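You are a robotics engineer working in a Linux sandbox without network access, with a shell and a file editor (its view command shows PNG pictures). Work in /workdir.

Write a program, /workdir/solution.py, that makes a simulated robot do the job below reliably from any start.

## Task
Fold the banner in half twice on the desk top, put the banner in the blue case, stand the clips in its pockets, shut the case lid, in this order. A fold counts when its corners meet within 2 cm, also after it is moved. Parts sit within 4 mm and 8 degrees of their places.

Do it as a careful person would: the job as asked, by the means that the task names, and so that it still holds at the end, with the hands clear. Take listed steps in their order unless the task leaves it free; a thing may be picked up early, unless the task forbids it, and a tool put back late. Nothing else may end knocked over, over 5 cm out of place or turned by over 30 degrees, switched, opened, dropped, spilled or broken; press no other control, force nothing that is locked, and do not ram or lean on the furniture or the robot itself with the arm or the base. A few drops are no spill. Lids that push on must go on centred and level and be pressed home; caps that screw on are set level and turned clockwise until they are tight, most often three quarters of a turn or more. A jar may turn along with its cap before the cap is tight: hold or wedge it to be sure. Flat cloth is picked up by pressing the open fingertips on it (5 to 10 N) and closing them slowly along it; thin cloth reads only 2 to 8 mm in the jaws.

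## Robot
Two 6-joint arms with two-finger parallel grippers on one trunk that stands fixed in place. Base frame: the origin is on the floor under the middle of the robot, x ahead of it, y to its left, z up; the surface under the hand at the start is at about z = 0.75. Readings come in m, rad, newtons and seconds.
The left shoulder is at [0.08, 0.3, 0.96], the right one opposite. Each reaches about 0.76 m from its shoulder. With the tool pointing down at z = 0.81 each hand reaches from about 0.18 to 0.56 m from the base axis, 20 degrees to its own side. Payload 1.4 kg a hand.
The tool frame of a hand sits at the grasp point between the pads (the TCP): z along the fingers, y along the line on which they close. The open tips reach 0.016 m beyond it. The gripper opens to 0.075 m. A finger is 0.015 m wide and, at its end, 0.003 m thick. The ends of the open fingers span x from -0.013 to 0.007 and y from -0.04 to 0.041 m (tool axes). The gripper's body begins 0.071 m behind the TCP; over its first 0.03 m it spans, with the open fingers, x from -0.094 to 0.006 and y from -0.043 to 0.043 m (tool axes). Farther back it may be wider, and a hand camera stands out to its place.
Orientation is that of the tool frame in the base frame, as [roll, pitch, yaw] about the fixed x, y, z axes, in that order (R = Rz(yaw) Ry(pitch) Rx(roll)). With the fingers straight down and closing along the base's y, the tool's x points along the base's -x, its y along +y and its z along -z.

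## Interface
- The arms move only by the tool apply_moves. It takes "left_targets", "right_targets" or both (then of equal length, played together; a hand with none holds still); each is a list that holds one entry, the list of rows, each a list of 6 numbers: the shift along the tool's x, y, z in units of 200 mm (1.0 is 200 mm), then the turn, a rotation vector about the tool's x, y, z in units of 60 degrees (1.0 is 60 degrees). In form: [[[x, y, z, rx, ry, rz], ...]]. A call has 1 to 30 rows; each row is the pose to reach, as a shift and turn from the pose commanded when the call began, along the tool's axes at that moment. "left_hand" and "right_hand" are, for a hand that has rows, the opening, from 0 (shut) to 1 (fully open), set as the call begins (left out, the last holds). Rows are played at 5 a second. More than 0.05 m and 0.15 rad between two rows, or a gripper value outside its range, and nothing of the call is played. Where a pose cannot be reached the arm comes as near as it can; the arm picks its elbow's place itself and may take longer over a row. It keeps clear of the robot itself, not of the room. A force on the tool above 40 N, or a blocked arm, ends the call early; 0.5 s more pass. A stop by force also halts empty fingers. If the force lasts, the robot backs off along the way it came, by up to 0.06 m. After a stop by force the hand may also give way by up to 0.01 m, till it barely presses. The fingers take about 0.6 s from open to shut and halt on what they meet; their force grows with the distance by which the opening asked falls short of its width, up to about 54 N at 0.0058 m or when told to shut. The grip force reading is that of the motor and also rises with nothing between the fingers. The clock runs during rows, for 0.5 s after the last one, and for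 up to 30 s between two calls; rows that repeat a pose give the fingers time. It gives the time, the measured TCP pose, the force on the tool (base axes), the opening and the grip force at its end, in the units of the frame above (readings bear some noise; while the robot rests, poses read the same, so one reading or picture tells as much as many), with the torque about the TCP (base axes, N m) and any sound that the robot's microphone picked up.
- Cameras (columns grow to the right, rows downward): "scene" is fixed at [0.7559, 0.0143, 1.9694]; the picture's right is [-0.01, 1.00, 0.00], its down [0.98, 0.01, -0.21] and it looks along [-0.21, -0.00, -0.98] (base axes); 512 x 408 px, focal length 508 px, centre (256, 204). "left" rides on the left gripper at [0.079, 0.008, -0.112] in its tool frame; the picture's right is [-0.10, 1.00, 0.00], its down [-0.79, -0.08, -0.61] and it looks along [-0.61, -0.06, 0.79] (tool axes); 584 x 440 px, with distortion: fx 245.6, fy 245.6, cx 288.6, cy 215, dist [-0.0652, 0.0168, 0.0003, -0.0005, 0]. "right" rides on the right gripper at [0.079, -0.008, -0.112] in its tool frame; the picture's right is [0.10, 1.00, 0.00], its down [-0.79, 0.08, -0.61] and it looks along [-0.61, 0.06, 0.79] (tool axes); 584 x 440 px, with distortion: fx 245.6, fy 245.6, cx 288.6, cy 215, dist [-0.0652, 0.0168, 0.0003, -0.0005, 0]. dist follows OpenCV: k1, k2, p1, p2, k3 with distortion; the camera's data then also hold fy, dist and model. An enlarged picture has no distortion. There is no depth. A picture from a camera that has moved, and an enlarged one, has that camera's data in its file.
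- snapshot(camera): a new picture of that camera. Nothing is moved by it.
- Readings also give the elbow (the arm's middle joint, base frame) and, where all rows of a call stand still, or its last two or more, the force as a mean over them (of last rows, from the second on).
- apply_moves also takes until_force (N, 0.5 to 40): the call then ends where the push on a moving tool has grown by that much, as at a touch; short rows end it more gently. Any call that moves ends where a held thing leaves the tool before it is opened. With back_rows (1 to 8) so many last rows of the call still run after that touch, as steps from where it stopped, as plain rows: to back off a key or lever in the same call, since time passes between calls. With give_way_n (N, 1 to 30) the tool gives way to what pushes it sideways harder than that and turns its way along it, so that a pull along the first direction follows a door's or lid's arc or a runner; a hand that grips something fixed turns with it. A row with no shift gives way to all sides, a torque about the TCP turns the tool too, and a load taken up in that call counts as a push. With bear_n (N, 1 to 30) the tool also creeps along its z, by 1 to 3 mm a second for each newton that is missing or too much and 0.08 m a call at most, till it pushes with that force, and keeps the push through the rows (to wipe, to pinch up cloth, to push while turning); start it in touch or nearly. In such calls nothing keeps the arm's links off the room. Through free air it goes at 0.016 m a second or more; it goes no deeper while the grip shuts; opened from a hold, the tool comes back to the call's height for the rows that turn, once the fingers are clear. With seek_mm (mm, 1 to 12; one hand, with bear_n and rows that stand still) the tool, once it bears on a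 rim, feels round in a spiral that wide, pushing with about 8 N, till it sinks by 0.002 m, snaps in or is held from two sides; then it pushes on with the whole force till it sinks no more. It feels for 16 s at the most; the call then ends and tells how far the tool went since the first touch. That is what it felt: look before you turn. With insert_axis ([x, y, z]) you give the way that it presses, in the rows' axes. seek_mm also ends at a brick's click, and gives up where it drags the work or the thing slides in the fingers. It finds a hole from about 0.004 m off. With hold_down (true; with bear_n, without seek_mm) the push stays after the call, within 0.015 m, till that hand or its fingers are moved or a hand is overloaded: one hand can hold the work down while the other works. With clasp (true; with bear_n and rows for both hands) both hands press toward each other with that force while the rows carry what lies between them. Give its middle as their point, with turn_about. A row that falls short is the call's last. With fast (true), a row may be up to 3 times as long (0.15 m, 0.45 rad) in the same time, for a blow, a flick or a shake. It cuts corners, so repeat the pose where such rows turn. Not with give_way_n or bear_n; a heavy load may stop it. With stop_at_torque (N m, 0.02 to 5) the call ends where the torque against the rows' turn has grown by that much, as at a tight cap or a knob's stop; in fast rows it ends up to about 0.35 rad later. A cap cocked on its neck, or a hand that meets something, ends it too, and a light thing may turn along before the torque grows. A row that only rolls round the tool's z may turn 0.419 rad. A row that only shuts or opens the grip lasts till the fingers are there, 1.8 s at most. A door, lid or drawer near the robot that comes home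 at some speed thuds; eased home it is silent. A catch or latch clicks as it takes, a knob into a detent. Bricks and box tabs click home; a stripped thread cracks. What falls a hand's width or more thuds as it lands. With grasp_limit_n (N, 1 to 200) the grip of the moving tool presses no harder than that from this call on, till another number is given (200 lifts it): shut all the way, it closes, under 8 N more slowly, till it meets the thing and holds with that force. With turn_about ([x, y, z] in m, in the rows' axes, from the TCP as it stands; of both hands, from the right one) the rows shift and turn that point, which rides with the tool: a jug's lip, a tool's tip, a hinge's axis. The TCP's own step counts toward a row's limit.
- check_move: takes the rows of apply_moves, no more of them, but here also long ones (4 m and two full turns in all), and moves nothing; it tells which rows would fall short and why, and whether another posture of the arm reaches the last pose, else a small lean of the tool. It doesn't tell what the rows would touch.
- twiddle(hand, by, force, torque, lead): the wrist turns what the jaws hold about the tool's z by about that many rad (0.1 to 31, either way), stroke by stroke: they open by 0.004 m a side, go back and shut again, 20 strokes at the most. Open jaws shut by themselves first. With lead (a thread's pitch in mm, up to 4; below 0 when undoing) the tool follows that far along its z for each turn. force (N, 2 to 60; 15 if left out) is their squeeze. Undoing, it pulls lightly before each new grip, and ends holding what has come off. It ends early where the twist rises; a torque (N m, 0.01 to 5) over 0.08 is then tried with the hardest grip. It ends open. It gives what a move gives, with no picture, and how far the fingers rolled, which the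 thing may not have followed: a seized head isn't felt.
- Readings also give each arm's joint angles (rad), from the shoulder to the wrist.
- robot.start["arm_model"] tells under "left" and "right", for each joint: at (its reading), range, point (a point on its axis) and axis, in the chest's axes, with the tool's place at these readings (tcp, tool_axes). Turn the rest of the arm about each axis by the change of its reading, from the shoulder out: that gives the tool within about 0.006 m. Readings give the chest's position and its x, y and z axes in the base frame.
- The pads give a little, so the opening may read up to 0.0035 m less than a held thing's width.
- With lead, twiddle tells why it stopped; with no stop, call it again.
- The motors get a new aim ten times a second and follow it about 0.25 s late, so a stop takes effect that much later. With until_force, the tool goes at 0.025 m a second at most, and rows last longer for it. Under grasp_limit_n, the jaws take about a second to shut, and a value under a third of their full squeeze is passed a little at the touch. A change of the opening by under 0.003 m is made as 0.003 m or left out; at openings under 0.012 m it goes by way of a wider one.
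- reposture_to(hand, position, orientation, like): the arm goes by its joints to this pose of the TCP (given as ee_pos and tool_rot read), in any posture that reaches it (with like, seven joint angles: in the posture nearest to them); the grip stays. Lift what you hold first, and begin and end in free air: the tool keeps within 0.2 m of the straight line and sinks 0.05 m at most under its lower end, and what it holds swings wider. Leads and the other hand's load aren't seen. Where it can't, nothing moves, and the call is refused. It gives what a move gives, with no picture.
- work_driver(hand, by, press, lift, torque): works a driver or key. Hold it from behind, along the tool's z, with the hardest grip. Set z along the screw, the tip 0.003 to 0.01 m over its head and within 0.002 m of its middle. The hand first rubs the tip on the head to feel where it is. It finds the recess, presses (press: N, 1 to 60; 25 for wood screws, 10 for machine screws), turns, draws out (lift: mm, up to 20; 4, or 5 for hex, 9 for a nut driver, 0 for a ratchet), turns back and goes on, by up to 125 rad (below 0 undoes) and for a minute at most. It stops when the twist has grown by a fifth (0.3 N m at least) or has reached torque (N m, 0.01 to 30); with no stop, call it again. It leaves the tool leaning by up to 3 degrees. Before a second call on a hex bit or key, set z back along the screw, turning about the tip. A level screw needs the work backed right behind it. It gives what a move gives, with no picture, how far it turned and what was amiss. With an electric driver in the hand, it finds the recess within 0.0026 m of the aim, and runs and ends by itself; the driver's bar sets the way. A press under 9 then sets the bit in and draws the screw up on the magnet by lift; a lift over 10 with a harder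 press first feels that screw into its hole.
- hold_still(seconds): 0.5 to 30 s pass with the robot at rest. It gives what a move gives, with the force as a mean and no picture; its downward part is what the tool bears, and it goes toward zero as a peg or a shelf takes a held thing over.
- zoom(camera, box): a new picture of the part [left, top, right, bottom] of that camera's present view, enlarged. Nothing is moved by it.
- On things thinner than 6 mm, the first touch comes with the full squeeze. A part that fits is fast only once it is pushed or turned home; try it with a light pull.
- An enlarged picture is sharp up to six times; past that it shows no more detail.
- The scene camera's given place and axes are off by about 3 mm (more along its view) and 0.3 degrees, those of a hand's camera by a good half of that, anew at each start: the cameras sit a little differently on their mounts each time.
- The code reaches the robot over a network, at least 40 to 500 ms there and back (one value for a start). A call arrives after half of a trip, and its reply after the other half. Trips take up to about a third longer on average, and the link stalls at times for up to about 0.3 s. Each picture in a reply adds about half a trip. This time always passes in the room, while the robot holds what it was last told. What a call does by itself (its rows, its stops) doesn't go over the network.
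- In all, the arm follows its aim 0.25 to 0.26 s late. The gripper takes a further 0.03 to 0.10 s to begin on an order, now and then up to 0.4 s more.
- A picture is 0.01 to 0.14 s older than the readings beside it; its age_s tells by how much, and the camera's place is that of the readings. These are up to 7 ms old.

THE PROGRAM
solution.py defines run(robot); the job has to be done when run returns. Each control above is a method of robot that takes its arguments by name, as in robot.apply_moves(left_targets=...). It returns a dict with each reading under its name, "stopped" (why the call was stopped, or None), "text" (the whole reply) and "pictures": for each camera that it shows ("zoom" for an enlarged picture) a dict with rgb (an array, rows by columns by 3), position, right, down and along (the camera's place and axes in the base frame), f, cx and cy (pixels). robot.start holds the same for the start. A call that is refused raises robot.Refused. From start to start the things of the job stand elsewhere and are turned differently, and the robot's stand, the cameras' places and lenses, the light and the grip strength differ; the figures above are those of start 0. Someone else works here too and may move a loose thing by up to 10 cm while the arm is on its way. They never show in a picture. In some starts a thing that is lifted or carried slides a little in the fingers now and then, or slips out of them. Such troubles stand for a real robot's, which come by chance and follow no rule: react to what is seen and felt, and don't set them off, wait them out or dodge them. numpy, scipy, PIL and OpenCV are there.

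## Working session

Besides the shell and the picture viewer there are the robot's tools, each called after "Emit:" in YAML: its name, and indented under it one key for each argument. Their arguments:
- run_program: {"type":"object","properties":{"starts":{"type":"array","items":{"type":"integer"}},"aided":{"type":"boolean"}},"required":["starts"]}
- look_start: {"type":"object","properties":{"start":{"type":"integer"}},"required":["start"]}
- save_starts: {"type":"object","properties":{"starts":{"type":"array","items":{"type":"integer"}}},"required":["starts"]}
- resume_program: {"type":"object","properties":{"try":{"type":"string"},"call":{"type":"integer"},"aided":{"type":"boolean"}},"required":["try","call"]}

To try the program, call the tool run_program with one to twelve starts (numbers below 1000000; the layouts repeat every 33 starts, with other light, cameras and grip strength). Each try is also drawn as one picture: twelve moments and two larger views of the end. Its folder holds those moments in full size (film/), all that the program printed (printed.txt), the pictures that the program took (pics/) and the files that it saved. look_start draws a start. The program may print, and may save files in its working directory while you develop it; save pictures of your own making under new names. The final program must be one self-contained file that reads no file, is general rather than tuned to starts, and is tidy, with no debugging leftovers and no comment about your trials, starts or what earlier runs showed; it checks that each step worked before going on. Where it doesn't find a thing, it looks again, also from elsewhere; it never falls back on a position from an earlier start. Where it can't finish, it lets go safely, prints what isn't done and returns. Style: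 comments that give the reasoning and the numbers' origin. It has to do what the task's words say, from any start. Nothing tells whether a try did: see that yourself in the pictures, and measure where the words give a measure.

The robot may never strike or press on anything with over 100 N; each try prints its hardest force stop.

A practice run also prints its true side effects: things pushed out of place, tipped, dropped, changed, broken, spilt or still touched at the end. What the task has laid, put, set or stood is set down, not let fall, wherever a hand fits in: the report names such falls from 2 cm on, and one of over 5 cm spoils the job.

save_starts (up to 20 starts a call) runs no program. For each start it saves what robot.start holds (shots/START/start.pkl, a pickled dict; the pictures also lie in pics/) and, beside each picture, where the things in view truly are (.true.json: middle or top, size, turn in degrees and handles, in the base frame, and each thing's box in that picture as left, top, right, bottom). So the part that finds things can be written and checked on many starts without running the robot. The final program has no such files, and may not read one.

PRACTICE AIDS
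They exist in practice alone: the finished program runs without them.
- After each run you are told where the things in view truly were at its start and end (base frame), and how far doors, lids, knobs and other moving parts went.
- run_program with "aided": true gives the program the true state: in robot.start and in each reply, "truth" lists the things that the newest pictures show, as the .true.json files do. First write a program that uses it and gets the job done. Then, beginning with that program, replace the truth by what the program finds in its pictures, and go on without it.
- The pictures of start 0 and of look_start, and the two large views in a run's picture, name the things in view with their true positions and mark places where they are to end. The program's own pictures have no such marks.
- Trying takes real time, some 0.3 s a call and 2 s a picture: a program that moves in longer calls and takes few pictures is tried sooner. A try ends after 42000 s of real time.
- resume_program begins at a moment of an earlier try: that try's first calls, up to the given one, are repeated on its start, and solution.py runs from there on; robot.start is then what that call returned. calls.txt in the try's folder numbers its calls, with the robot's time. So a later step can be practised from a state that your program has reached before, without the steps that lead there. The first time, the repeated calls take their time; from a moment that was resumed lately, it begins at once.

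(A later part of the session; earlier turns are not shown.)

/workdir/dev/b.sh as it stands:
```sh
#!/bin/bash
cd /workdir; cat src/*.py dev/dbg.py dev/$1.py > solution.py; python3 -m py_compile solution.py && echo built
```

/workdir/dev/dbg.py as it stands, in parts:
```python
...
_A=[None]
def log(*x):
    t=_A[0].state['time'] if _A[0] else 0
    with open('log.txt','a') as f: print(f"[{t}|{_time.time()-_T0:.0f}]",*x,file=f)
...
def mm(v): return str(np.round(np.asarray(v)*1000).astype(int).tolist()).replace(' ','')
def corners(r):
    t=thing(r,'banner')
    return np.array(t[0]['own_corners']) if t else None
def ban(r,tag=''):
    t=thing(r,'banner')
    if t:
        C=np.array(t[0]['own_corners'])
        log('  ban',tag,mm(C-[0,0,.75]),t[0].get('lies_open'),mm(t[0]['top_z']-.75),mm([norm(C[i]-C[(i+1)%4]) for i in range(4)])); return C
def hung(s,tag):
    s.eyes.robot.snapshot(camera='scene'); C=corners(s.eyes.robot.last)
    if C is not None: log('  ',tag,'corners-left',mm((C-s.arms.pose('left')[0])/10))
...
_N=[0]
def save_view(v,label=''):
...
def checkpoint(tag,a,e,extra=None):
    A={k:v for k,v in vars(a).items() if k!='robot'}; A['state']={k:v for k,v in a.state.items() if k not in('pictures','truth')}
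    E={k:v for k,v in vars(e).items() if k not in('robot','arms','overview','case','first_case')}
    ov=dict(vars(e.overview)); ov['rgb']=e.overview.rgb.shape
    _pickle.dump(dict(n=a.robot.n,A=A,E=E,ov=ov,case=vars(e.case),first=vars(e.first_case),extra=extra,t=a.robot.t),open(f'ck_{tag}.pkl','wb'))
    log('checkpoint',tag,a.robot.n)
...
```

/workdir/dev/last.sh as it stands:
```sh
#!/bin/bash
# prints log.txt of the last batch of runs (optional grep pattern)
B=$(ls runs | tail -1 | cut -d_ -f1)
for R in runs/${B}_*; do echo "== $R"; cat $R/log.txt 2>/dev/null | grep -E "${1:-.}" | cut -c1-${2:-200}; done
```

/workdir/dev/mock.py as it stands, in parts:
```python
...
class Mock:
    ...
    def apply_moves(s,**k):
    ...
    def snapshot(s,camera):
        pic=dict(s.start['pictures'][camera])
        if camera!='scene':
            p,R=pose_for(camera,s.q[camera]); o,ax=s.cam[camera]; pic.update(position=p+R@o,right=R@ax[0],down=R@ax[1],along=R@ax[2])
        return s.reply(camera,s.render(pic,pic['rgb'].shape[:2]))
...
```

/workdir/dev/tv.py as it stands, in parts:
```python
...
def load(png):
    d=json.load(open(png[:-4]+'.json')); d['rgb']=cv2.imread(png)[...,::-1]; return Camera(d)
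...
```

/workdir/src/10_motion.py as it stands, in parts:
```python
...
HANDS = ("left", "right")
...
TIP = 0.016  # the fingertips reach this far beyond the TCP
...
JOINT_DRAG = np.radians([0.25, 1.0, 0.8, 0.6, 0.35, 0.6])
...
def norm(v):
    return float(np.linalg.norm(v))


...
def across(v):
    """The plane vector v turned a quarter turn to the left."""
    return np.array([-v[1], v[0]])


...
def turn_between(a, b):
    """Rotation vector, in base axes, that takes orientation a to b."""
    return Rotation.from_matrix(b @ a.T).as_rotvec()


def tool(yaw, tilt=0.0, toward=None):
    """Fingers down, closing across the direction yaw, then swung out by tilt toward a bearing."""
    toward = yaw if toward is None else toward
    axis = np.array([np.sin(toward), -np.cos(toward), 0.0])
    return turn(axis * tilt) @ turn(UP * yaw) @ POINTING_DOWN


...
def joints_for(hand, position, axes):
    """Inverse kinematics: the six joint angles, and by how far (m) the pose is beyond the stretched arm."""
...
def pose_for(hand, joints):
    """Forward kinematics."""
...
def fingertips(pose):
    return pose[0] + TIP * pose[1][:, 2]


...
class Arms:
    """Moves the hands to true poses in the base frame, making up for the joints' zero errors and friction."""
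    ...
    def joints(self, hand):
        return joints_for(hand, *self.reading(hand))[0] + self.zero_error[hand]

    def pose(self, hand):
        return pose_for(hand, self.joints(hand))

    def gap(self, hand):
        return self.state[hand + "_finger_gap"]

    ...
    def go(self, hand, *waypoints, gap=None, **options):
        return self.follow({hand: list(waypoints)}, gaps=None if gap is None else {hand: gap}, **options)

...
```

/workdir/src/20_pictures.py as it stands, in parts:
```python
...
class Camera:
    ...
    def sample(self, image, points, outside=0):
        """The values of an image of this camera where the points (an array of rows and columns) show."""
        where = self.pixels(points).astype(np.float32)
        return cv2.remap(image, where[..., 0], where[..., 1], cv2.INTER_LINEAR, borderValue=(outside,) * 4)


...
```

```bash
cd /workdir; cat dev/e9.py | head -60; cut -c1-210 runs/013_start0/log.txt | grep -v "cal " | head -70
```

```text
def fold1(robot,a,e,s,tips,opening=0.04):
    pinches=[s.pinch_at(h,t,opening/2) for h,t in zip(HANDS,tips)]
    for p in pinches: p.opening=opening
    if not s.pinch(pinches): return
    ang=bearing(tips[0].place-tips[1].place)-np.pi/2
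    s.yaws={p.hand:yaw_of(p.axes)-ang for p in pinches}
    def corners():
        e.banner_view=e.banner(); save_view(e.banner_view); C=ban(robot.last)
        for h in HANDS:
            p=a.pose(h)[0]; log(h,p.round(3),'corner off',((min(C,key=lambda c:norm(c-p))-p)*1000).round(),a.gap(h))
        return C
    corners()
    span=s.hang(0.35)
    if span is None: return
    s.lay(span,0.265); C=corners(); checkpoint('laid',a,e,(s.yaws,span))
    for h in HANDS: e.from_hand(h)
    near=sorted(sorted(C,key=lambda c:c[0])[:2],key=lambda c:-c[1])
    ins=opening/2*0.707+0.01
    start={h:a.aim[h][0] for h in HANDS}
    end={h:at((c[0]+ins,start[h][1]+ (near[0][1]+near[1][1])/2-(start['left'][1]+start['right'][1])/2),0.022) for h,c in zip(HANDS,near)}
    def st(u): return {h:upright(h,start[h]+(end[h]-start[h])*(1-np.cos(u))/2+UP*0.085*np.sin(u),s.yaws[h]) for h in HANDS}
    s.carry([st(u) for u in np.radians([25,50,75,100,125,150])],0.12); corners()
    for h in HANDS: e.from_hand(h)
    s.carry([st(u) for u in np.radians([165,180])],0.06); corners()
    for h in HANDS: e.from_hand(h)
    a.grip(dict.fromkeys(HANDS,opening),grasp_limit_n=30); corners()
    for h in HANDS: e.from_hand(h)
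    s.look(); checkpoint('fold1',a,e)
def main(robot):
    n=which(robot); log(start_no(),n)
    a,e=begin(robot)
    if n in (2,7,13,15,17,27):
        s=Spreader(a,e); tips=s.spread(4)
        if tips: checkpoint('edge',a,e); fold1(robot,a,e,s,tips)
    elif n in (4,24):
        l=LidHand(a,e)
        zoom_at(robot,robot.start['pictures']['scene'],e.case.on_lid(0.27),0.06)
        l.lower(); l.press(); l.park(); zoom_at(robot,robot.start['pictures']['scene'],e.case.point([-.13,0,.046]),0.07); e.scene(); log(thing(robot.last,'case lid'))
    else:
        c=ClipHands(a,e); out=e.banner().line[::5]
        for pocket in POCKET_YS:
            c.park(); clips=e.clips(); tclips(robot)
            clips.sort(key=lambda k:norm(k.place-ARM_ROOT['left']))
            k=clips[0]; c.obstacles=np.vstack([out]+[o.corners()[:,:2] for o in clips[1:]])
            h=c.pick('left',k)
            if not h: continue
            k=c.hand_over(h); c.park(['left'])
            h=k and c.pick('right',k,True)
            if not h: continue
            c.insert(pocket)
        c.park(); e.scene(e.case.point(box_corners([-0.15,-0.15,0],[0.0,0.15,0.05]))); tclips(robot)
        l=LidHand(a,e); checkpoint('clips',a,e); l.lower(); l.press(); l.park(); e.scene(); tclips(robot)
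[0|0] /workdir/runs/013_start0 0
[2.0|9] case [ 0.4372 -0.3183  0.0033] 0.9 [np.float64(0.92), np.float64(0.23), np.float64(0.14), np.float64(0.0), np.float64(0.0), np.float64(0.0)]
[27.9|71] clips [(array([0.438, 0.323]), 87, np.float64(0.97)), (array([0.511, 0.489]), 4, np.float64(0.95)), (array([0.567, 0.25 ]), 33, np.float64(0.93)), (array([0.611, 0.326]), 79, np.float64(0.76))]
[27.9|71]   true [([0.506, 0.49, 0.765], -175.0, 0), ([0.563, 0.251, 0.765], 34.0, 0), ([0.606, 0.327, 0.765], -106.0, 0), ([0.433, 0.323, 0.765], -97.0, 0), ([0.435, -0.315, 0.772], -90.0, 0)]
[31.7|79] sight l [-1.  3.] 83 foot -4.0 1.0
[35.2|88] pick l [0.437 0.326] yaw 83 tilt 0.0 twist 0.0 off [-1.6 -0.3 -1.2]
[37.0|92] gap 0.0244
[42.6|110] put l [0.312 0.034] off [-5.4 -0.8  0.7] [-1.3, -0.3, 6.5]
[52.2|133] sight r [-5. 10.] 58 foot -1.2 1.0
[55.6|139] pick r [0.307 0.043] yaw 58 tilt 0 twist 3.1 off [-3.4 -2.5  1.3]
[57.5|144] gap 0.0244
[61.5|160] aim seat [-7.9 -0.7 30.6] [ 0.  -0.8  0.1] 0.78 case [2.6 1.2 0.9] [-0.3  0.3 -0.2] 0.99 off [-3.2 -8.5 49.6] [-1.2  1.2 -0.8]
[68.0|181] aim seat [-7.9 -1.7 31.2] [ 0.3 -0.6 -0.4] 0.55 case [3.1 1.3 0.6] [0.2 0.1 0. ] 0.93 off [-1.2  1.6 23.4] [0.7 0.3 0.7]
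[71.9|194] aim seat [-6.4 -0.9 28.9] [ 0.6 -1.4 -0.6] 0.65 case [ 2.8  1.1 -0.2] [ 0.2 -0.1 -0.2] 0.93 off [-0.   1.  15.6] [-0.7  0.2  0.1]
[79.3|218] aim seat [-5.4 -1.1 27.7] [ 0.5 -3.8 -0.8] 0.8 case [3.2 1.3 1.3] [ 0.2 -0.1 -0.2] 0.97 off [-0.5  1.2  6.6] [-2.1 -0.3  0.3]
[79.3|218] high 6.4 [-1.7, -0.3, 11.2]
[96.9|285] seek nger_gap: 0.0244 right_grasp_force: 25.8 right_joint angles: [-0.515, 0.412, 0.0, 2.183, 0.52, 1.539, 1.114] right_elbow: [0.1691, -0.3621, 1.2022] right joints allow a turn about the tool's z o
[96.9|288] aim seat [-6.  -0.9 28.7] [ 0.5 -4.7 -0.7] 0.67 case [3.5 1.3 1.6] [ 0.3 -0.2 -0.3] 0.96 off [0.4 1.8 5.5] [-0.6 -3.  -0.3]
[102.3|304] clips [(array([0.511, 0.489]), 4, np.float64(0.95)), (array([0.567, 0.25 ]), 34, np.float64(0.92)), (array([0.61 , 0.326]), 81, np.float64(0.76))]
[102.3|304]   true [([0.506, 0.49, 0.765], -175.0, 0), ([0.563, 0.251, 0.765], 34.0, 0), ([0.606, 0.327, 0.765], -106.0, 0), ([0.339, -0.403, 0.774], -89.0, 16), ([0.435, -0.315, 0.772], -90.0, 0)]
[105.9|312] sight l [1. 1.] 4 foot -3.4 1.0
[109.4|319] pick l [0.512 0.49 ] yaw 4 tilt 0.0 twist 0.0 off [4.3 2.4 1.4]
[111.2|323] gap 0.0242
[116.3|339] put l [0.312 0.034] off [-5.9  0.1 -3.4] [-0.8, -0.3, 4.5]
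[126.0|361] sight r [-3. 12.] 58 foot 0.5 0.78
[129.4|369] pick r [0.309 0.046] yaw 58 tilt 0 twist 3.1 off [-12.9  -5.9 -12.9]
[131.2|374] gap 0.0295
[135.3|389] aim seat [ 1.6  0.  33.4] [-0.1  0.1  0.1] 0.09 case [3.4 0.5 0.4] [0.2 0.2 0. ] 0.93 off [-17.4   0.3  26.5] [-2.   4.5  0. ]
[141.7|414] aim seat [ 2.  -0.9 34.8] [-0.2  0.1  0.1] 0.18 case [ 3.2 -0.3  0. ] [-0.   0.2 -0.1] 0.92 off [ 5.3  1.4 20.8] [-0.4 -1.3 -0.8]
[147.8|438] aim seat [ 0.9 -0.9 34.1] [-0.2  0.   0.1] 0.07 case [ 3.3  0.1 -0.1] [ 0.2  0.2 -0.1] 0.96 off [-6.8 -0.7  6.1] [-1.3  2.3  0.2]
[155.6|471] aim seat [ 0.9 -0.9 34.1] [-0.2  0.   0.1] 0.0 case [3.7 0.5 1.3] [0.2 0.  0.1] 0.86 off [-6.9 -4.9 -7.2] [-2.5  1.8  0.2]
[155.6|471] high -7.2 [0.6, -1.1, 17.9]
[157.8|486] STOP apply_moves stopped in row 3 (right hand): the held thing left the tool; the commanded pose is now the measured one
[161.8|495] clips [(array([0.567, 0.25 ]), 34, np.float64(0.92)), (array([0.611, 0.326]), 79, np.float64(0.73))]
[161.8|495]   true [([0.174, -0.505, 1.007], -51.0, 87), ([0.563, 0.251, 0.765], 34.0, 0), ([0.606, 0.327, 0.765], -106.0, 0), ([0.339, -0.406, 0.769], -90.0, 0), ([0.434, -0.315, 0.772], -90.0, 0)]
[165.3|507] sight l [2. 2.] 33 foot -4.4 1.0
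[168.9|517] pick l [0.569 0.252] yaw 33 tilt 0.1 twist 0.0 off [ 2.   0.1 -3.8]
[170.7|523] gap 0.0244
[176.2|546] put l [0.312 0.034] off [-10.3   4.3  -3.4] [0.1, -0.4, 6.4]
[186.1|576] sight r [-10.  19.] 64 foot -1.7 1.0
[189.0|582] sight r [-0. -1.] 64 foot 1.2 1.0
[192.2|588] pick r [0.302 0.051] yaw 64 tilt 0 twist 0.0 off [-1.  -0.7  1.8]
[194.1|593] gap 0.0244
[197.3|605] aim seat [-4.9 -0.6 37.6] [ 0.  -3.2 -0.2] 0.98 case [ 1.1 -3.1 -1. ] [-0.1  0.4  0.3] 0.88 off [ 4.8  2.6 41.7] [3.  1.1 0.4]
[203.6|624] aim seat [-4.6 -0.7 37.6] [ 0.2 -3.6 -0.4] 1.0 case [ 1.3 -3.6 -0.8] [-0.1  0.3  0.2] 0.87 off [-2.1 -0.9 25. ] [0.3 0.2 0.3]
[209.7|642] aim seat [-4.8 -0.9 37.4] [ 0.2 -3.6 -0.3] 1.0 case [ 1.4 -3.7 -1.6] [0.2 0.5 0.2] 0.85 off [ 1.4  0.5 14.4] [ 0.2  0.1 -0.1]
[216.3|663] aim seat [-5.  -1.1 36.6] [ 0.1 -4.7 -0.5] 1.0 case [ 1.5 -3.6 -0.2] [0.2 0.5 0.3] 0.85 off [-2.1 -0.1  5.4] [0.9 0.5 0.2]
[216.3|663] high 5.4 [0.1, 2.0, 13.4]
[233.9|728] seek er_gap: 0.0242 right_grasp_force: 31.4 right_joint angles: [0.272, 0.34, 0.0, 2.253, 0.567, 1.717, -1.227] right_elbow: [0.1638, -0.2711, 1.2091] right joints allow a turn about the tool's z of
[233.9|731] aim seat [-5.3 -1.  38.2] [ 0.1 -3.8 -0.4] 0.86 case [ 1.3 -2.8 -0. ] [-0.1  0.5  0.4] 0.81 off [-0.9 -2.8  3.4] [-1.9  0.5 -0.5]
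[241.0|748] clips [(array([0.61 , 0.326]), 79, np.float64(0.73))]
[241.0|748]   true [([0.257, -0.655, 0.015], 68.0, 0), ([0.338, -0.289, 0.774], -91.0, 18), ([0.606, 0.327, 0.765], -106.0, 0), ([0.339, -0.406, 0.769], -90.0, 0), ([0.435, -0.315, 0.772], -90.0, 0)]
[244.3|755] sight l [0. 2.] 74 foot -1.6 0.98
[247.7|763] pick l [0.611 0.328] yaw 74 tilt 0.7 twist 0.0 off [-0.4  3.2 -2.3]
[249.6|767] gap 0.0244
[255.1|785] put l [0.312 0.034] off [-9.4  3.2  0.5] [-1.2, 2.8, 10.3]
[264.9|808] sight r [-11.  16.] 99 foot 1.5 1.0
[268.3|814] pick r [0.301 0.05 ] yaw 99 tilt 0 twist 3.1 off [-3.  -1.8 -0.5]
[270.2|819] gap 0.0244
[272.9|830] aim seat [-3.4 -0.9 31.8] [ 0.4  0.6 -0.9] 1.0 case [ 1.8 -4.6 -1.1] [-0.2  0.6  0.3] 0.94 off [-3.7 -5.3 40.3] [1.1 1.8 0.8]
[279.6|853] aim seat [-3.8 -0.5 31.2] [ 0.5  0.1 -0.5] 1.0 case [ 1.8 -4.4 -2.7] [-0.3  0.3  0.2] 0.95 off [-8.2  4.2 14.6] [1.9 0.8 0.1]
[285.8|876] aim seat [-2.7 -1.3 30.6] [ 0.8  0.3 -0.6] 1.0 case [ 2.4  1.1 -3.6] [-1.9  0.   0.3] 0.95 off [-11.7  -0.7   6. ] [-1.6  1.6 -0.1]
[293.5|907] aim seat [-3.3 -1.1 30.6] [ 0.6  0.3 -0.3] 1.0 case [ 1.7 -4.9 -0.3] [-0.1  0.2  0.2] 0.9 off [-11.3  -9.6   5.7] [ 0.4  1.2 -0.7]
[293.5|907] high 5.7 [-3.4, -1.1, 20.1]
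[311.2|986] seek _finger_gap: 0.0242 right_grasp_force: 32.5 right_joint angles: [0.393, 0.361, 0.0, 2.218, 0.578, 1.614, -1.096] right_elbow: [0.1651, -0.257, 1.207] right joints allow a turn about the tool's 
[311.2|989] aim seat [-3.7 -1.1 30.6] [ 0.2 -0.  -0.2] 1.0 case [ 1.3 -4.  -0.9] [-0.1  0.4  0.4] 0.89 off [-10.1 -10.1   5.9] [-0.   1.7 -1.5]
[318.0|1007]   true [([0.257, -0.655, 0.015], 68.0, 0), ([0.338, -0.289, 0.774], -91.0, 18), ([0.332, -0.236, 0.779], 88.0, 0), ([0.339, -0.406, 0.769], -90.0, 0), ([0.434, -0.315, 0.772], -90.0, 0)]
[318.0|1007] checkpoint clips 185
[328.6|1036] tab r [ 0.631 -0.315  1.054] err [-1  2 -8] [0 1 0] F [0.2, 0.7, 6.5] gap 0.0598 
[328.6|1047] STOP apply_moves stopped in row 10 (right hand): the held thing left the tool; the commanded pose is now the measured one
```

```bash
cd /workdir; cat >> dev/dbg.py <<'E'
def dbg_view(v,s): save_view(v); ban(s.eyes.robot.last)
def dbg_hung(s,tag): hung(s,tag)
def dbg_corner(v,ex,c,hand):
    log('  corner',hand[0],'exp',mm(ex.place),'got',c and (mm(c.place-ex.place),mm(c.missing)))
    im=np.ascontiguousarray(v.camera.sample(v.camera.rgb,v.chart.points)[...,::-1])
    px=lambda p:tuple(int(round(x)) for x in ((p-v.chart.low)/v.chart.cell)[::-1])
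    if v.found:
        for p in v.line[v.seen][::3]: cv2.circle(im,px(p),0,(0,255,0),-1)
    cv2.circle(im,px(ex.place),2,(255,255,0),-1)
    if c: cv2.circle(im,px(c.place),2,(0,0,255),-1)
    _N[0]+=1; cv2.imwrite(f'corner{_N[0]:02d}.jpg',im)
def dbg_pinch(s,ps,tag):
    a=s.arms
    for p in ps:
        q,R=a.pose(p.hand); t=fingertips((q,R))-p.pose(0)[0]-TIP*p.axes[:,2]
        p.note=(getattr(p,'note','') if tag!='press' else '')+f" {tag} {1000*t[:2]@p.closing:.0f},{1000*t[:2]@across(p.closing):.0f},{1000*t[2]:.0f}"
        if tag=='up': log('pinch',p.hand[0],mm(p.tip.place),f'ang {np.degrees(p.tip.angle):.0f} yaw {np.degrees(p.yaw):.0f} tilt {p.tilt:.1f} askew {np.degrees(np.arccos(min(1,p.closing@p.tip.inward))):.0f}',p.note,'gap',a.gap(p.hand))
        if tag=='up': s.eyes.robot.snapshot(camera=p.hand)
def dbg_release(s,tag):
    a=s.arms
    for h in HANDS: s.eyes.robot.snapshot(camera=h)
    if tag=='down': log(' tips',[(mm(fingertips(a.pose(h))-[0,0,.75]),mm(a.pose(h)[0]-a.aim[h][0])) for h in HANDS]); ban(s.eyes.robot.last,'down')
def dbg_fold(s,n):
    C=corners(s.eyes.robot.last)
    if C is None: return
    if n==1:
        i=np.argsort(C[:,1]); log('FOLD1 true',mm(C[i[2]]-C[i[3]]),mm(C[i[0]]-C[i[1]]))
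    else: log('FOLD2 true',mm(max(norm(p-q) for p in C for q in C)),mm(C-C.mean(0)))
    checkpoint(f'fold{n}',s.arms,s.eyes)
E
cat > dev/e13.py <<'E'
def main(robot):
    a=Arms(robot); _A[0]=a; h='right'; D=JOINT_DRAG/0.8; out=[]
    def raw(qs):
        o,A=a.sent[h]; ps=[pose_for(h,q) for q in qs]
        a.state=robot.apply_moves(right_targets=[[(A.T@(p-o)/.2).tolist()+(A.T@turn_between(A,r)/(np.pi/3)).tolist() for p,r in ps]],fast=True); a.sent[h]=ps[-1]
        return a.joints(h)
    for P,yaw in (((0.34,-0.25,0.87),np.pi/2),((0.40,-0.05,0.87),0.3)):
        a.go(h,(np.array(P),tool(yaw)),speed=0.2); q0=joints_for(h,np.array(P),tool(yaw))[0]
        if yaw>1:
            for k in list(np.arange(0,2.1,.25))+list(np.arange(1.75,-2.1,-.25))+list(np.arange(-1.75,1.6,.25)):
                log('stair',k,np.round((raw([q0+k*D])-q0)/D,2))
        for amps,rep in (((1.6,1.4,1.2,1.0,.8,.6),2),((2.5,2.2,1.9,1.6,1.3,1.0),1),((3,2.7,2.4,2.1,1.8,1.5,1.2,.9),1),((2,1.75,1.5,1.25,1.0,.75),2)):
            for sg in (1,-1):
                raw([q0+3*sg*D]*2)
                q=raw([q0-sg*A*(-1)**i*D for i,A in enumerate(amps) for _ in range(rep)]+[q0])
                log('dither',amps[0],rep,sg,np.round((q-q0)/D,2),np.round(1000*(pose_for(h,q)[0]-P),1))
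E
dev/b.sh e13
```

```text
built
```

Emit:
run_program:
  starts: [0,5]

```text
start 0: the program ran to its end; ended at 116 s after 73 calls; force stops 0; side effects: none; picture: runs/019_start0/film.png
truly, at the start (base frame, m): banner middle [0.558, 0.104, 0.769], its own corners [[0.41, 0.13, 0.774], [0.492, 0.093, 0.751], [0.665, 0.091, 0.751], [0.648, 0.201, 0.751]], 28% lying open; desk top top [0.535, 0.01, 0.75], turned -90.0 degrees; banner case top [0.466, -0.315, 0.754], turned -90.0 degrees; orange banner clip middle [0.506, 0.49, 0.765], turned -175.0 degrees; orange banner clip middle [0.563, 0.251, 0.765], turned 34.0 degrees; orange banner clip middle [0.606, 0.327, 0.765], turned -106.0 degrees; orange banner clip middle [0.433, 0.323, 0.765], turned -97.0 degrees; case lid middle [0.601, -0.315, 0.924], turned to 105.0 degrees (shut 0.0, open 105.0); blue case middle [0.435, -0.315, 0.772], turned -90.0 degrees
truly, at the end (base frame, m): banner middle [0.558, 0.104, 0.769], its own corners [[0.41, 0.13, 0.774], [0.492, 0.093, 0.751], [0.665, 0.091, 0.751], [0.648, 0.201, 0.751]], 28% lying open; desk top top [0.535, 0.01, 0.75], turned -90.0 degrees; banner case top [0.466, -0.315, 0.754], turned -90.0 degrees; orange banner clip middle [0.506, 0.49, 0.765], turned -175.0 degrees; orange banner clip middle [0.563, 0.251, 0.765], turned 34.0 degrees; orange banner clip middle [0.606, 0.327, 0.765], turned -106.0 degrees; orange banner clip middle [0.433, 0.323, 0.765], turned -97.0 degrees; case lid middle [0.601, -0.315, 0.924], turned to 105.0 degrees (shut 0.0, open 105.0); blue case middle [0.435, -0.315, 0.772], turned -90.0 degrees
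truly, parts that move: case lid turns from 0 (shut) to 105 (open) degrees: 105 at the start, 105 to 105 on the way, 105 at the end

start 5: the program ran to its end; ended at 114 s after 73 calls; force stops 0; side effects: none; picture: runs/019_start5/film.png
truly, at the start (base frame, m): banner middle [0.571, -0.041, 0.766], its own corners [[0.43, -0.028, 0.779], [0.504, -0.056, 0.752], [0.67, -0.058, 0.751], [0.693, 0.071, 0.751]], 32% lying open; desk top top [0.585, -0.14, 0.75], turned -90.0 degrees; banner case top [0.516, -0.465, 0.754], turned -90.0 degrees; orange banner clip middle [0.542, 0.171, 0.765], turned -94.0 degrees; orange banner clip middle [0.361, 0.077, 0.765], turned 74.0 degrees; orange banner clip middle [0.729, 0.115, 0.765], turned -40.0 degrees; orange banner clip middle [0.405, 0.329, 0.765], turned 99.0 degrees; case lid middle [0.651, -0.465, 0.924], turned to 105.0 degrees (shut 0.0, open 105.0); blue case middle [0.485, -0.465, 0.772], turned -90.0 degrees; sheet of paper middle [0.47, 0.672, 0.75], its own corners [[0.583, 0.815, 0.75], [0.373, 0.826, 0.75], [0.357, 0.529, 0.75], [0.567, 0.518, 0.75]], 100% lying open
truly, at the end (base frame, m): banner middle [0.571, -0.041, 0.766], its own corners [[0.43, -0.028, 0.779], [0.504, -0.056, 0.752], [0.67, -0.058, 0.751], [0.693, 0.071, 0.751]], 32% lying open; desk top top [0.585, -0.14, 0.75], turned -90.0 degrees; banner case top [0.516, -0.465, 0.754], turned -90.0 degrees; orange banner clip middle [0.542, 0.171, 0.765], turned -94.0 degrees; orange banner clip middle [0.361, 0.077, 0.765], turned 74.0 degrees; orange banner clip middle [0.729, 0.115, 0.765], turned -40.0 degrees; orange banner clip middle [0.405, 0.329, 0.765], turned 99.0 degrees; case lid middle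 [0.651, -0.465, 0.924], turned to 105.0 degrees (shut 0.0, open 105.0); sheet of paper middle [0.47, 0.672, 0.75], its own corners [[0.583, 0.815, 0.75], [0.373, 0.826, 0.75], [0.357, 0.529, 0.75], [0.567, 0.518, 0.75]], 100% lying open; blue case middle [0.485, -0.465, 0.772], turned -90.0 degrees
truly, parts that move: case lid turns from 0 (shut) to 105 (open) degrees: 105 at the start, 105 to 105 on the way, 105 at the end
```

```bash
cd /workdir; dev/last.sh | cut -d' ' -f2- ; grep -h "^.*pick " runs/01[36]_*/log.txt | grep -E "twist (1.6|4.7)" -A1 | head
```

```text
runs/019_start0
stair 0.0 [-0.35  0.37 -0.01  0.13 -0.26  0.25]
stair 0.25 [-0.14  0.44 -0.1   0.29 -0.17  0.34]
stair 0.5 [-0.03  0.49 -0.13  0.39 -0.09  0.39]
stair 0.75 [-0.03  0.48  0.06  0.36  0.03  0.23]
stair 1.0 [0.17 0.5  0.63 0.42 0.25 0.32]
stair 1.25 [0.37 0.5  0.66 0.51 0.05 0.48]
stair 1.5 [0.28 1.07 0.76 1.07 0.35 0.84]
stair 1.75 [0.43 1.16 0.92 1.15 0.91 0.89]
stair 2.0 [0.69 1.36 1.19 1.3  1.19 1.38]
stair 1.75 [1.06 1.3  1.3  1.16 0.86 1.4 ]
stair 1.5 [0.86 1.37 1.17 1.35 0.93 1.31]
stair 1.25 [0.9  1.36 1.18 1.22 0.85 1.33]
stair 1.0 [0.95 1.33 1.16 1.14 0.76 1.35]
stair 0.75 [0.82 1.3  1.18 1.03 0.67 1.3 ]
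stair 0.5 [0.59 1.3  1.16 0.99 0.63 1.35]
stair 0.25 [0.47 1.32 1.07 1.07 0.63 1.31]
stair 0.0 [0.39 1.06 0.63 1.04 0.64 0.88]
stair -0.25 [0.4  0.82 0.54 0.78 0.46 0.96]
stair -0.5 [0.14 0.44 0.33 0.49 0.41 0.31]
stair -0.75 [-0.29  0.2   0.11  0.15  0.36 -0.03]
stair -1.0 [-0.23 -0.16 -0.09  0.2   0.31 -0.23]
stair -1.25 [-0.38 -0.39 -0.19 -0.4   0.24 -0.52]
stair -1.5 [-0.55 -0.81 -0.32 -0.84 -0.06 -0.97]
stair -1.75 [-0.81 -0.84 -0.81 -0.96 -0.36 -1.15]
stair -2.0 [-1.13 -0.91 -1.51 -0.94 -0.79 -1.13]
stair -1.75 [-1.14 -1.05 -1.49 -1.06 -1.22 -1.3 ]
stair -1.5 [-0.97 -1.03 -1.51 -1.05 -1.23 -1.23]
stair -1.25 [-0.62 -1.05 -1.44 -1.12 -1.24 -1.16]
stair -1.0 [-0.77 -0.99 -1.5  -0.99 -1.15 -1.22]
stair -0.75 [-0.43 -1.06 -1.38 -1.04 -1.16 -1.08]
stair -0.5 [-0.41 -1.06 -1.24 -0.99 -1.18 -0.99]
stair -0.25 [-0.49 -0.92 -1.13 -0.67 -1.07 -1.03]
stair 0.0 [-0.45 -0.88 -0.63 -0.75 -0.99 -1.09]
stair 0.25 [-0.18 -0.55 -0.3  -0.46 -0.99 -0.76]
stair 0.5 [-0.05  0.14 -0.26  0.12 -0.69 -0.01]
stair 0.75 [ 0.12  0.13  0.52  0.17 -0.34  0.22]
stair 1.0 [ 0.14  0.21  0.63  0.11 -0.2   0.61]
stair 1.25 [0.39 0.39 0.9  0.3  0.01 0.57]
stair 1.5 [ 0.52  0.88  0.91  1.01 -0.01  0.95]
dither 1.6 2 1 [ 0.04  0.81 -0.23 -0.18 -0.06 -0.12] [ 0.4  0.1 -3.8]
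dither 1.6 2 -1 [-1.23 -0.21  0.32 -0.14 -0.31 -0.65] [-0.2 -2.6  0.1]
dither 2.5 1 1 [-0.12  0.68  0.47 -0.71  0.2   0.35] [-2.2 -0.6 -5.8]
dither 2.5 1 -1 [-0.3   0.31  0.03 -0.19 -0.47 -0.11] [ 0.1 -1.1 -1.8]
dither 3 1 1 [ 0.45 -0.15  0.17  0.33 -0.1   0.2 ] [-1.9  0.   0.3]
dither 3 1 -1 [-2.27 -0.29  1.05 -0.61 -0.52 -0.93] [-2.4 -5.3 -2.2]
dither 2 2 1 [-0.53 -0.14  0.61 -0.42 -0.18 -0.36] [-1.6 -1.7 -1.5]
dither 2 2 -1 [ 0.06  0.29 -0.11 -0.25 -0.23 -0.11] [ 1.   0.1 -1.2]
dither 1.6 2 1 [-0.04  0.33  0.51  0.9  -0.31 -0.07] [-4.6 -3.8 -4.2]
dither 1.6 2 -1 [ 0.29  0.67 -0.95  0.79 -0.42  0.23] [ 0.4  0.6 -2. ]
dither 2.5 1 1 [ 0.72 -0.02  0.55  0.54  0.19  0.4 ] [-4.7 -0.7 -1.5]
dither 2.5 1 -1 [-0.23 -0.48 -0.14  0.42 -0.8   0.01] [ 1.1 -1.1  4.9]
dither 3 1 1 [ 0.05  0.26 -0.03 -0.36 -0.2  -0.02] [ 0.7  0.3 -2.4]
dither 3 1 -1 [-0.36  0.74  0.37 -0.25 -0.66 -0.04] [-1.1 -2.8 -8. ]
dither 2 2 1 [ 0.94  0.16 -0.48  0.95 -0.17  0.27] [-2.1  1.1  0.8]
dither 2 2 -1 [-0.57  0.25  0.03 -0.69 -0.04 -0.13] [ 2.1 -0.3 -2.7]
runs/019_start5
stair 0.0 [-0.52  0.04  0.31 -0.29  0.52  0.03]
stair 0.25 [-0.38  0.03  0.32 -0.3   0.52  0.09]
stair 0.5 [-0.34  0.07  0.31 -0.07  0.81  0.1 ]
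stair 0.75 [ 0.32  0.11  0.52 -0.16  0.69  0.15]
stair 1.0 [0.41 0.09 0.82 0.   0.86 0.33]
stair 1.25 [0.34 0.5  0.83 0.43 0.96 0.46]
stair 1.5 [0.55 0.73 0.95 0.7  0.93 0.93]
stair 1.75 [0.79 0.81 1.37 0.97 0.94 0.89]
stair 2.0 [1.18 1.33 1.42 1.34 0.92 1.14]
stair 1.75 [1.25 1.39 1.3  1.53 1.01 1.17]
stair 1.5 [0.95 1.33 1.37 1.41 0.93 1.2 ]
stair 1.25 [1.01 1.29 1.36 1.33 0.83 1.15]
stair 1.0 [0.91 1.3  1.3  1.4  0.83 1.11]
stair 0.75 [0.6  1.31 1.23 1.48 0.82 1.05]
stair 0.5 [1.17 1.29 1.24 0.75 0.53 1.22]
stair 0.25 [0.86 1.17 1.27 0.66 0.63 1.08]
stair 0.0 [0.7  0.81 0.98 0.63 0.44 1.01]
stair -0.25 [0.42 0.75 0.5  0.53 0.48 0.58]
stair -0.5 [0.35 0.38 0.41 0.28 0.58 0.39]
stair -0.75 [ 0.22  0.09  0.15 -0.13  0.4   0.1 ]
stair -1.0 [ 0.09 -0.11 -0.05 -0.32  0.22 -0.1 ]
stair -1.25 [ 0.24 -0.35 -0.39 -0.49  0.06 -0.26]
stair -1.5 [-0.73 -0.6  -0.54 -0.84  0.09 -0.58]
stair -1.75 [-0.66 -0.74 -0.99 -0.9  -0.25 -0.93]
stair -2.0 [-1.11 -0.81 -1.64 -0.84 -0.46 -1.11]
stair -1.75 [-0.91 -1.21 -1.54 -1.25 -0.92 -1.57]
stair -1.5 [-0.99 -1.17 -1.58 -1.12 -0.84 -1.6 ]
stair -1.25 [-0.84 -1.18 -1.54 -1.16 -0.85 -1.54]
stair -1.0 [-0.76 -1.18 -1.49 -1.22 -0.85 -1.5 ]
stair -0.75 [-0.47 -1.22 -1.36 -1.18 -0.77 -1.54]
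stair -0.5 [-0.69 -1.17 -1.08 -1.1  -0.63 -1.48]
stair -0.25 [-0.57 -0.84 -1.09 -0.72 -0.41 -1.43]
stair 0.0 [-0.27 -0.64 -0.89 -0.29 -0.45 -0.63]
stair 0.25 [-0.06 -0.47 -0.58 -0.14 -0.55 -0.39]
stair 0.5 [ 0.01 -0.37 -0.06 -0.06 -0.44  0.02]
stair 0.75 [ 0.33 -0.01  0.32  0.11 -0.38  0.31]
stair 1.0 [0.31 0.11 0.49 0.25 0.08 0.38]
stair 1.25 [0.55 0.47 0.73 0.53 0.11 0.79]
stair 1.5 [0.94 0.77 1.07 0.71 0.52 0.95]
dither 1.6 2 1 [ 0.24  0.24 -0.29  0.32  0.19  0.27] [-0.   0.7 -0.3]
dither 1.6 2 -1 [-0.06  0.12  0.45 -0.16 -0.6  -0.01] [-2.1 -1.6 -2.2]
dither 2.5 1 1 [-0.65 -0.35  0.59  0.12  0.6  -0.03] [-3.2 -1.3 -0.4]
dither 2.5 1 -1 [-1.55  0.21 -0.06 -0.11 -0.6  -0.63] [ 1.3 -3.  -0.8]
dither 3 1 1 [ 0.39 -0.17  0.22  0.05  0.73  0.33] [-1.7  1.1 -0.1]
dither 3 1 -1 [ 0.34 -0.52  0.45 -0.05 -0.61  0.  ] [-1.3 -0.7  1.5]
dither 2 2 1 [-0.22 -0.04  0.54 -0.23  0.52 -0.23] [-2.4 -0.5 -2. ]
dither 2 2 -1 [ 0.01  0.34 -0.64  0.38 -0.22 -0.13] [2.1 0.4 0.6]
dither 1.6 2 1 [-0.66  0.3   0.29  0.    0.41 -0.17] [-1.  -2.  -3.6]
dither 1.6 2 -1 [-0.05 -0.28  0.73 -0.28 -0.37 -0.14] [-1.3 -1.7 -0.4]
dither 2.5 1 1 [0.95 0.14 0.23 0.52 0.36 0.5 ] [-4.1  0.7 -1.7]
dither 2.5 1 -1 [-0.9  -0.89  0.75 -0.46 -0.99 -0.5 ] [ 1.7 -3.2  4.7]
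dither 3 1 1 [-0.5  -0.09  0.53 -0.48  0.53 -0.33] [-0.3 -1.  -1.3]
dither 3 1 -1 [-0.21  0.    0.06  0.21 -0.75 -0.36] [ 0.1 -1.9 -0.2]
dither 2 2 1 [ 0.27  0.12 -0.56  0.69  0.13  0.22] [-0.3  0.9  1.4]
dither 2 2 -1 [-0.59  0.62 -1.49  0.99 -0.2  -0.37] [3.2 0.  0.5]
[62.3|235] pick l [0.366 0.279] yaw 39 tilt 0.0 twist 4.7 off [-1.6  0.6 -1.5]
[29.9|112] pick l [0.495 0.479] yaw -55 tilt 0.0 twist 3.1 off [-0.6  2.5  0.9]
--
[28.9|112] pick l [0.612 0.357] yaw 17 tilt 0.3 twist 4.7 off [6.3 0.2 4.1]
[44.4|173] pick l [0.54  0.326] yaw -73 tilt 0.0 twist 3.1 off [-2.5  2.7  1.7]
```

```bash
cd /workdir
grep -h -A1 -E "pick .*twist (1.6|4.7)" runs/01[36]_*/log.txt | cut -c1-100| grep gap; grep -c "left the tool" runs/016_*/log.txt | tr '\n' ' '; grep -E "tab|arc|STOP" runs/013_start24/log.txt runs/013_start4/log.txt | cut -c1-170; ls runs/013_start4/pics runs/013_start24/pics | tr '\n' ' '
python3 - <<'P'
import json,collections,numpy as np
for n in range(33):
    T=json.load(open(f'shots/{n}/pics/000_scene.true.json'))['things']
    l=[x for x in T if x['name']=='case lid'][0]; c=np.array([l['pivot'][0]-.131-.175,l['pivot'][1]])
    o=[(x['name'],np.round(np.array(x.get('centre',x.get('top')))[:2]-c,2).tolist()) for x in T if x['name'] not in('banner','desk top','banner case','orange banner clip','case lid','blue case')]
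    print(n,sum('clip' in x['name'] for x in T),o,end=' | ')
P
python3 dev/ps.py 013_start4,013_start24 5 400 '_right' >/dev/null; ls runs/016_start15/pics | head -30 | tr '\n' ' '
```

```text
[64.0|245] gap 0.0391
[30.6|117] gap 0.0393
runs/016_start0/log.txt:0 runs/016_start13/log.txt:1 runs/016_start15/log.txt:0 runs/016_start17/log.txt:1 runs/016_start2/log.txt:0 runs/016_start22/log.txt:0 runs/016_start25/log.txt:0 runs/016_start27/log.txt:2 runs/016_start30/log.txt:1 runs/016_start4/log.txt:0 runs/016_start7/log.txt:0 runs/016_start8/log.txt:1 runs/013_start24/log.txt:[31.5|80] tab r [ 0.593 -0.162  1.062] err [ 2 -1  0] [1 0 0] F [4.0, 0.6, 1.8] gap 0.0599 
runs/013_start24/log.txt:[34.5|93] arc r [ 0.438 -0.16   1.058] err [4 1 1] [ 0 -1  0] F [5.3, 2.9, 2.6] gap 0.06 
runs/013_start24/log.txt:[34.5|103] STOP apply_moves stopped in row 9 (right hand): the held thing left the tool; the commanded pose is now the measured one
runs/013_start24/log.txt:[38.0|103] arc r [ 0.334 -0.163  0.996] err [0 0 0] [0 0 0] F [0.3, -0.1, 1.2] gap 0.0374 stopped in row 9 (right hand): the held thing left the 
runs/013_start24/log.txt:[41.3|111] arc r [ 0.254 -0.163  0.82 ] err [-2 -1  0] [-1  0  0] F [-1.0, 0.2, 2.3] gap 0.0 
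runs/013_start24/log.txt:[51.8|144] STOP apply_moves stopped in row 2 (right hand): the force on the tool passed its limit at 44 N (the readings are from after the stop);
runs/013_start4/log.txt:[30.4|76] tab r [ 0.681 -0.462  1.06 ] err [ 1  1 -1] [0 0 0] F [-5.2, 1.3, 0.5] gap 0.0599 
runs/013_start4/log.txt:[33.4|87] arc r [ 0.526 -0.464  1.056] err [ 1 -1 -1] [0 0 0] F [6.8, -2.2, 4.4] gap 0.0599 
runs/013_start4/log.txt:[36.5|98] arc r [ 0.4   -0.464  0.968] err [ 1 -1  2] [-1  0  0] F [4.7, -0.6, 0.9] gap 0.0599 
runs/013_start4/log.txt:[39.6|109] arc r [ 0.344 -0.464  0.817] err [-3  0 -2] [0 1 0] F [-6.6, 2.6, 0.3] gap 0.0599 
runs/013_start24/pics: 000_left.json 000_left.png 000_right.json 000_right.png 000_scene.json 000_scene.png 002_scene.json 002_scene.png 003_zoom.json 003_zoom.png 004_zoom.json 004_zoom.png 006_right.json 006_right.png 009_right.json 009_right.png 011_right.json 011_right.png 015_left.json 015_left.png 017_left.json 017_left.png 020_left.json 020_left.png 022_zoom.json 022_zoom.png 025_right.json 025_right.png 029_right.json 029_right.png 033_right.json 033_right.png 036_right.json 036_right.png 038_right.json 038_right.png 054_zoom.json 054_zoom.png 055_scene.json 055_scene.png  runs/013_start4/pics: 000_left.json 000_left.png 000_right.json 000_right.png 000_scene.json 000_scene.png 002_scene.json 002_scene.png 003_zoom.json 003_zoom.png 004_zoom.json 004_zoom.png 006_right.json 006_right.png 009_right.json 009_right.png 011_right.json 011_right.png 015_left.json 015_left.png 018_left.json 018_left.png 020_left.json 020_left.png 022_zoom.json 022_zoom.png 025_right.json 025_right.png 029_right.json 029_right.png 033_right.json 033_right.png 036_right.json 036_right.png 038_right.json 038_right.png 049_zoom.json 049_zoom.png 050_scene.json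 050_scene.png 0 4 [] | 1 4 [] | 2 4 [('sheet of paper', [0.16, 1.14]), ('sheet of paper', [0.24, 1.17])] | 3 4 [] | 4 4 [('sheet of paper', [0.16, 1.14]), ('sheet of paper', [0.25, 1.17])] | 5 4 [('sheet of paper', [0.16, 1.14])] | 6 4 [] | 7 4 [] | 8 4 [] | 9 4 [] | 10 4 [('sheet of paper', [0.16, 1.14]), ('sheet of paper', [0.25, 1.17])] | 11 4 [('sheet of paper', [0.16, 1.14]), ('sheet of paper', [0.24, 1.17])] | 12 4 [('right cable flap', [0.58, 0.57])] | 13 4 [('place card', [0.09, -0.52])] | 14 4 [('sheet of paper', [0.16, 1.14]), ('sheet of paper', [0.25, 1.17])] | 15 4 [('place card', [0.09, -0.52]), ('sheet of paper', [0.16, 1.14])] | 16 4 [('sheet of paper', [0.16, 1.14]), ('sheet of paper', [0.25, 1.17]), ('wipes canister', [0.54, 1.01])] | 17 4 [('sheet of paper', [0.16, 1.14]), ('sheet of paper', [0.25, 1.17]), ('wipes canister', [0.54, 1.01])] | 18 4 [] | 19 4 [] | 20 4 [('sheet of paper', [0.16, 1.14])] | 21 4 [] | 22 4 [('sheet of paper', [0.16, 1.14])] | 23 4 [('sheet of paper', [0.16, 1.14]), ('sheet of paper', [0.24, 1.17])] | 24 4 [('place card', [0.09, -0.52]), ('right cable flap', [0.58, 0.57])] | 25 4 [('sheet of paper', [0.16, 1.14]), ('sheet of paper', [0.24, 1.17])] | 26 4 [('sheet of paper', [0.16, 1.14])] | 27 4 [('sheet of paper', [0.16, 1.14])] | 28 4 [('sheet of paper', [0.16, 1.14]), ('sheet of paper', [0.24, 1.17])] | 29 4 [('sheet of paper', [0.16, 1.14])] | 30 4 [('sheet of paper', [0.16, 1.14]), ('sheet of paper', [0.25, 1.17])] | 31 4 [('sheet of paper', [0.16, 1.14]), ('sheet of paper', [0.25, 1.17])] | 32 4 [('sheet of paper', [0.16, 1.14]), ('sheet of paper', [0.24, 1.17])] | 000_left.json 000_left.png 000_right.json 000_right.png 000_scene.json 000_scene.png 002_scene.json 002_scene.png 003_zoom.json 003_zoom.png 004_zoom.json 004_zoom.png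 006_right.json 006_right.png 009_right.json 009_right.png 011_right.json 011_right.png 015_left.json 015_left.png 018_left.json 018_left.png 020_left.json 020_left.png 023_zoom.json 023_zoom.png 024_zoom.json 024_zoom.png 026_left.json 026_left.png 
```

```bash
cd /workdir; python3 dev/ps.py 013_start4,013_start24 3 420 22 25 29 33 36 38; cp v/a.png v/b.png; python3 dev/ps.py 016_start15 2 512 23 24; grep -B3 "left the tool" runs/016_*/log.txt | cut -c1-150 | sed 's/runs.016_//' | grep -A1 -E "pinch|pick|put|gap|taut|tips" | tail -24
```

```text
12
2
start27/log.txt-[149.9|1002] pinch r [449,47] yaw 147 [3,4,2] [11,12,2] 0.0022
start27/log.txt-[154.8|1024]   ban  [[431,413,1],[560,385,4],[495,20,8],[429,49,1]] 0.61 32 [132,371,72,364]
```

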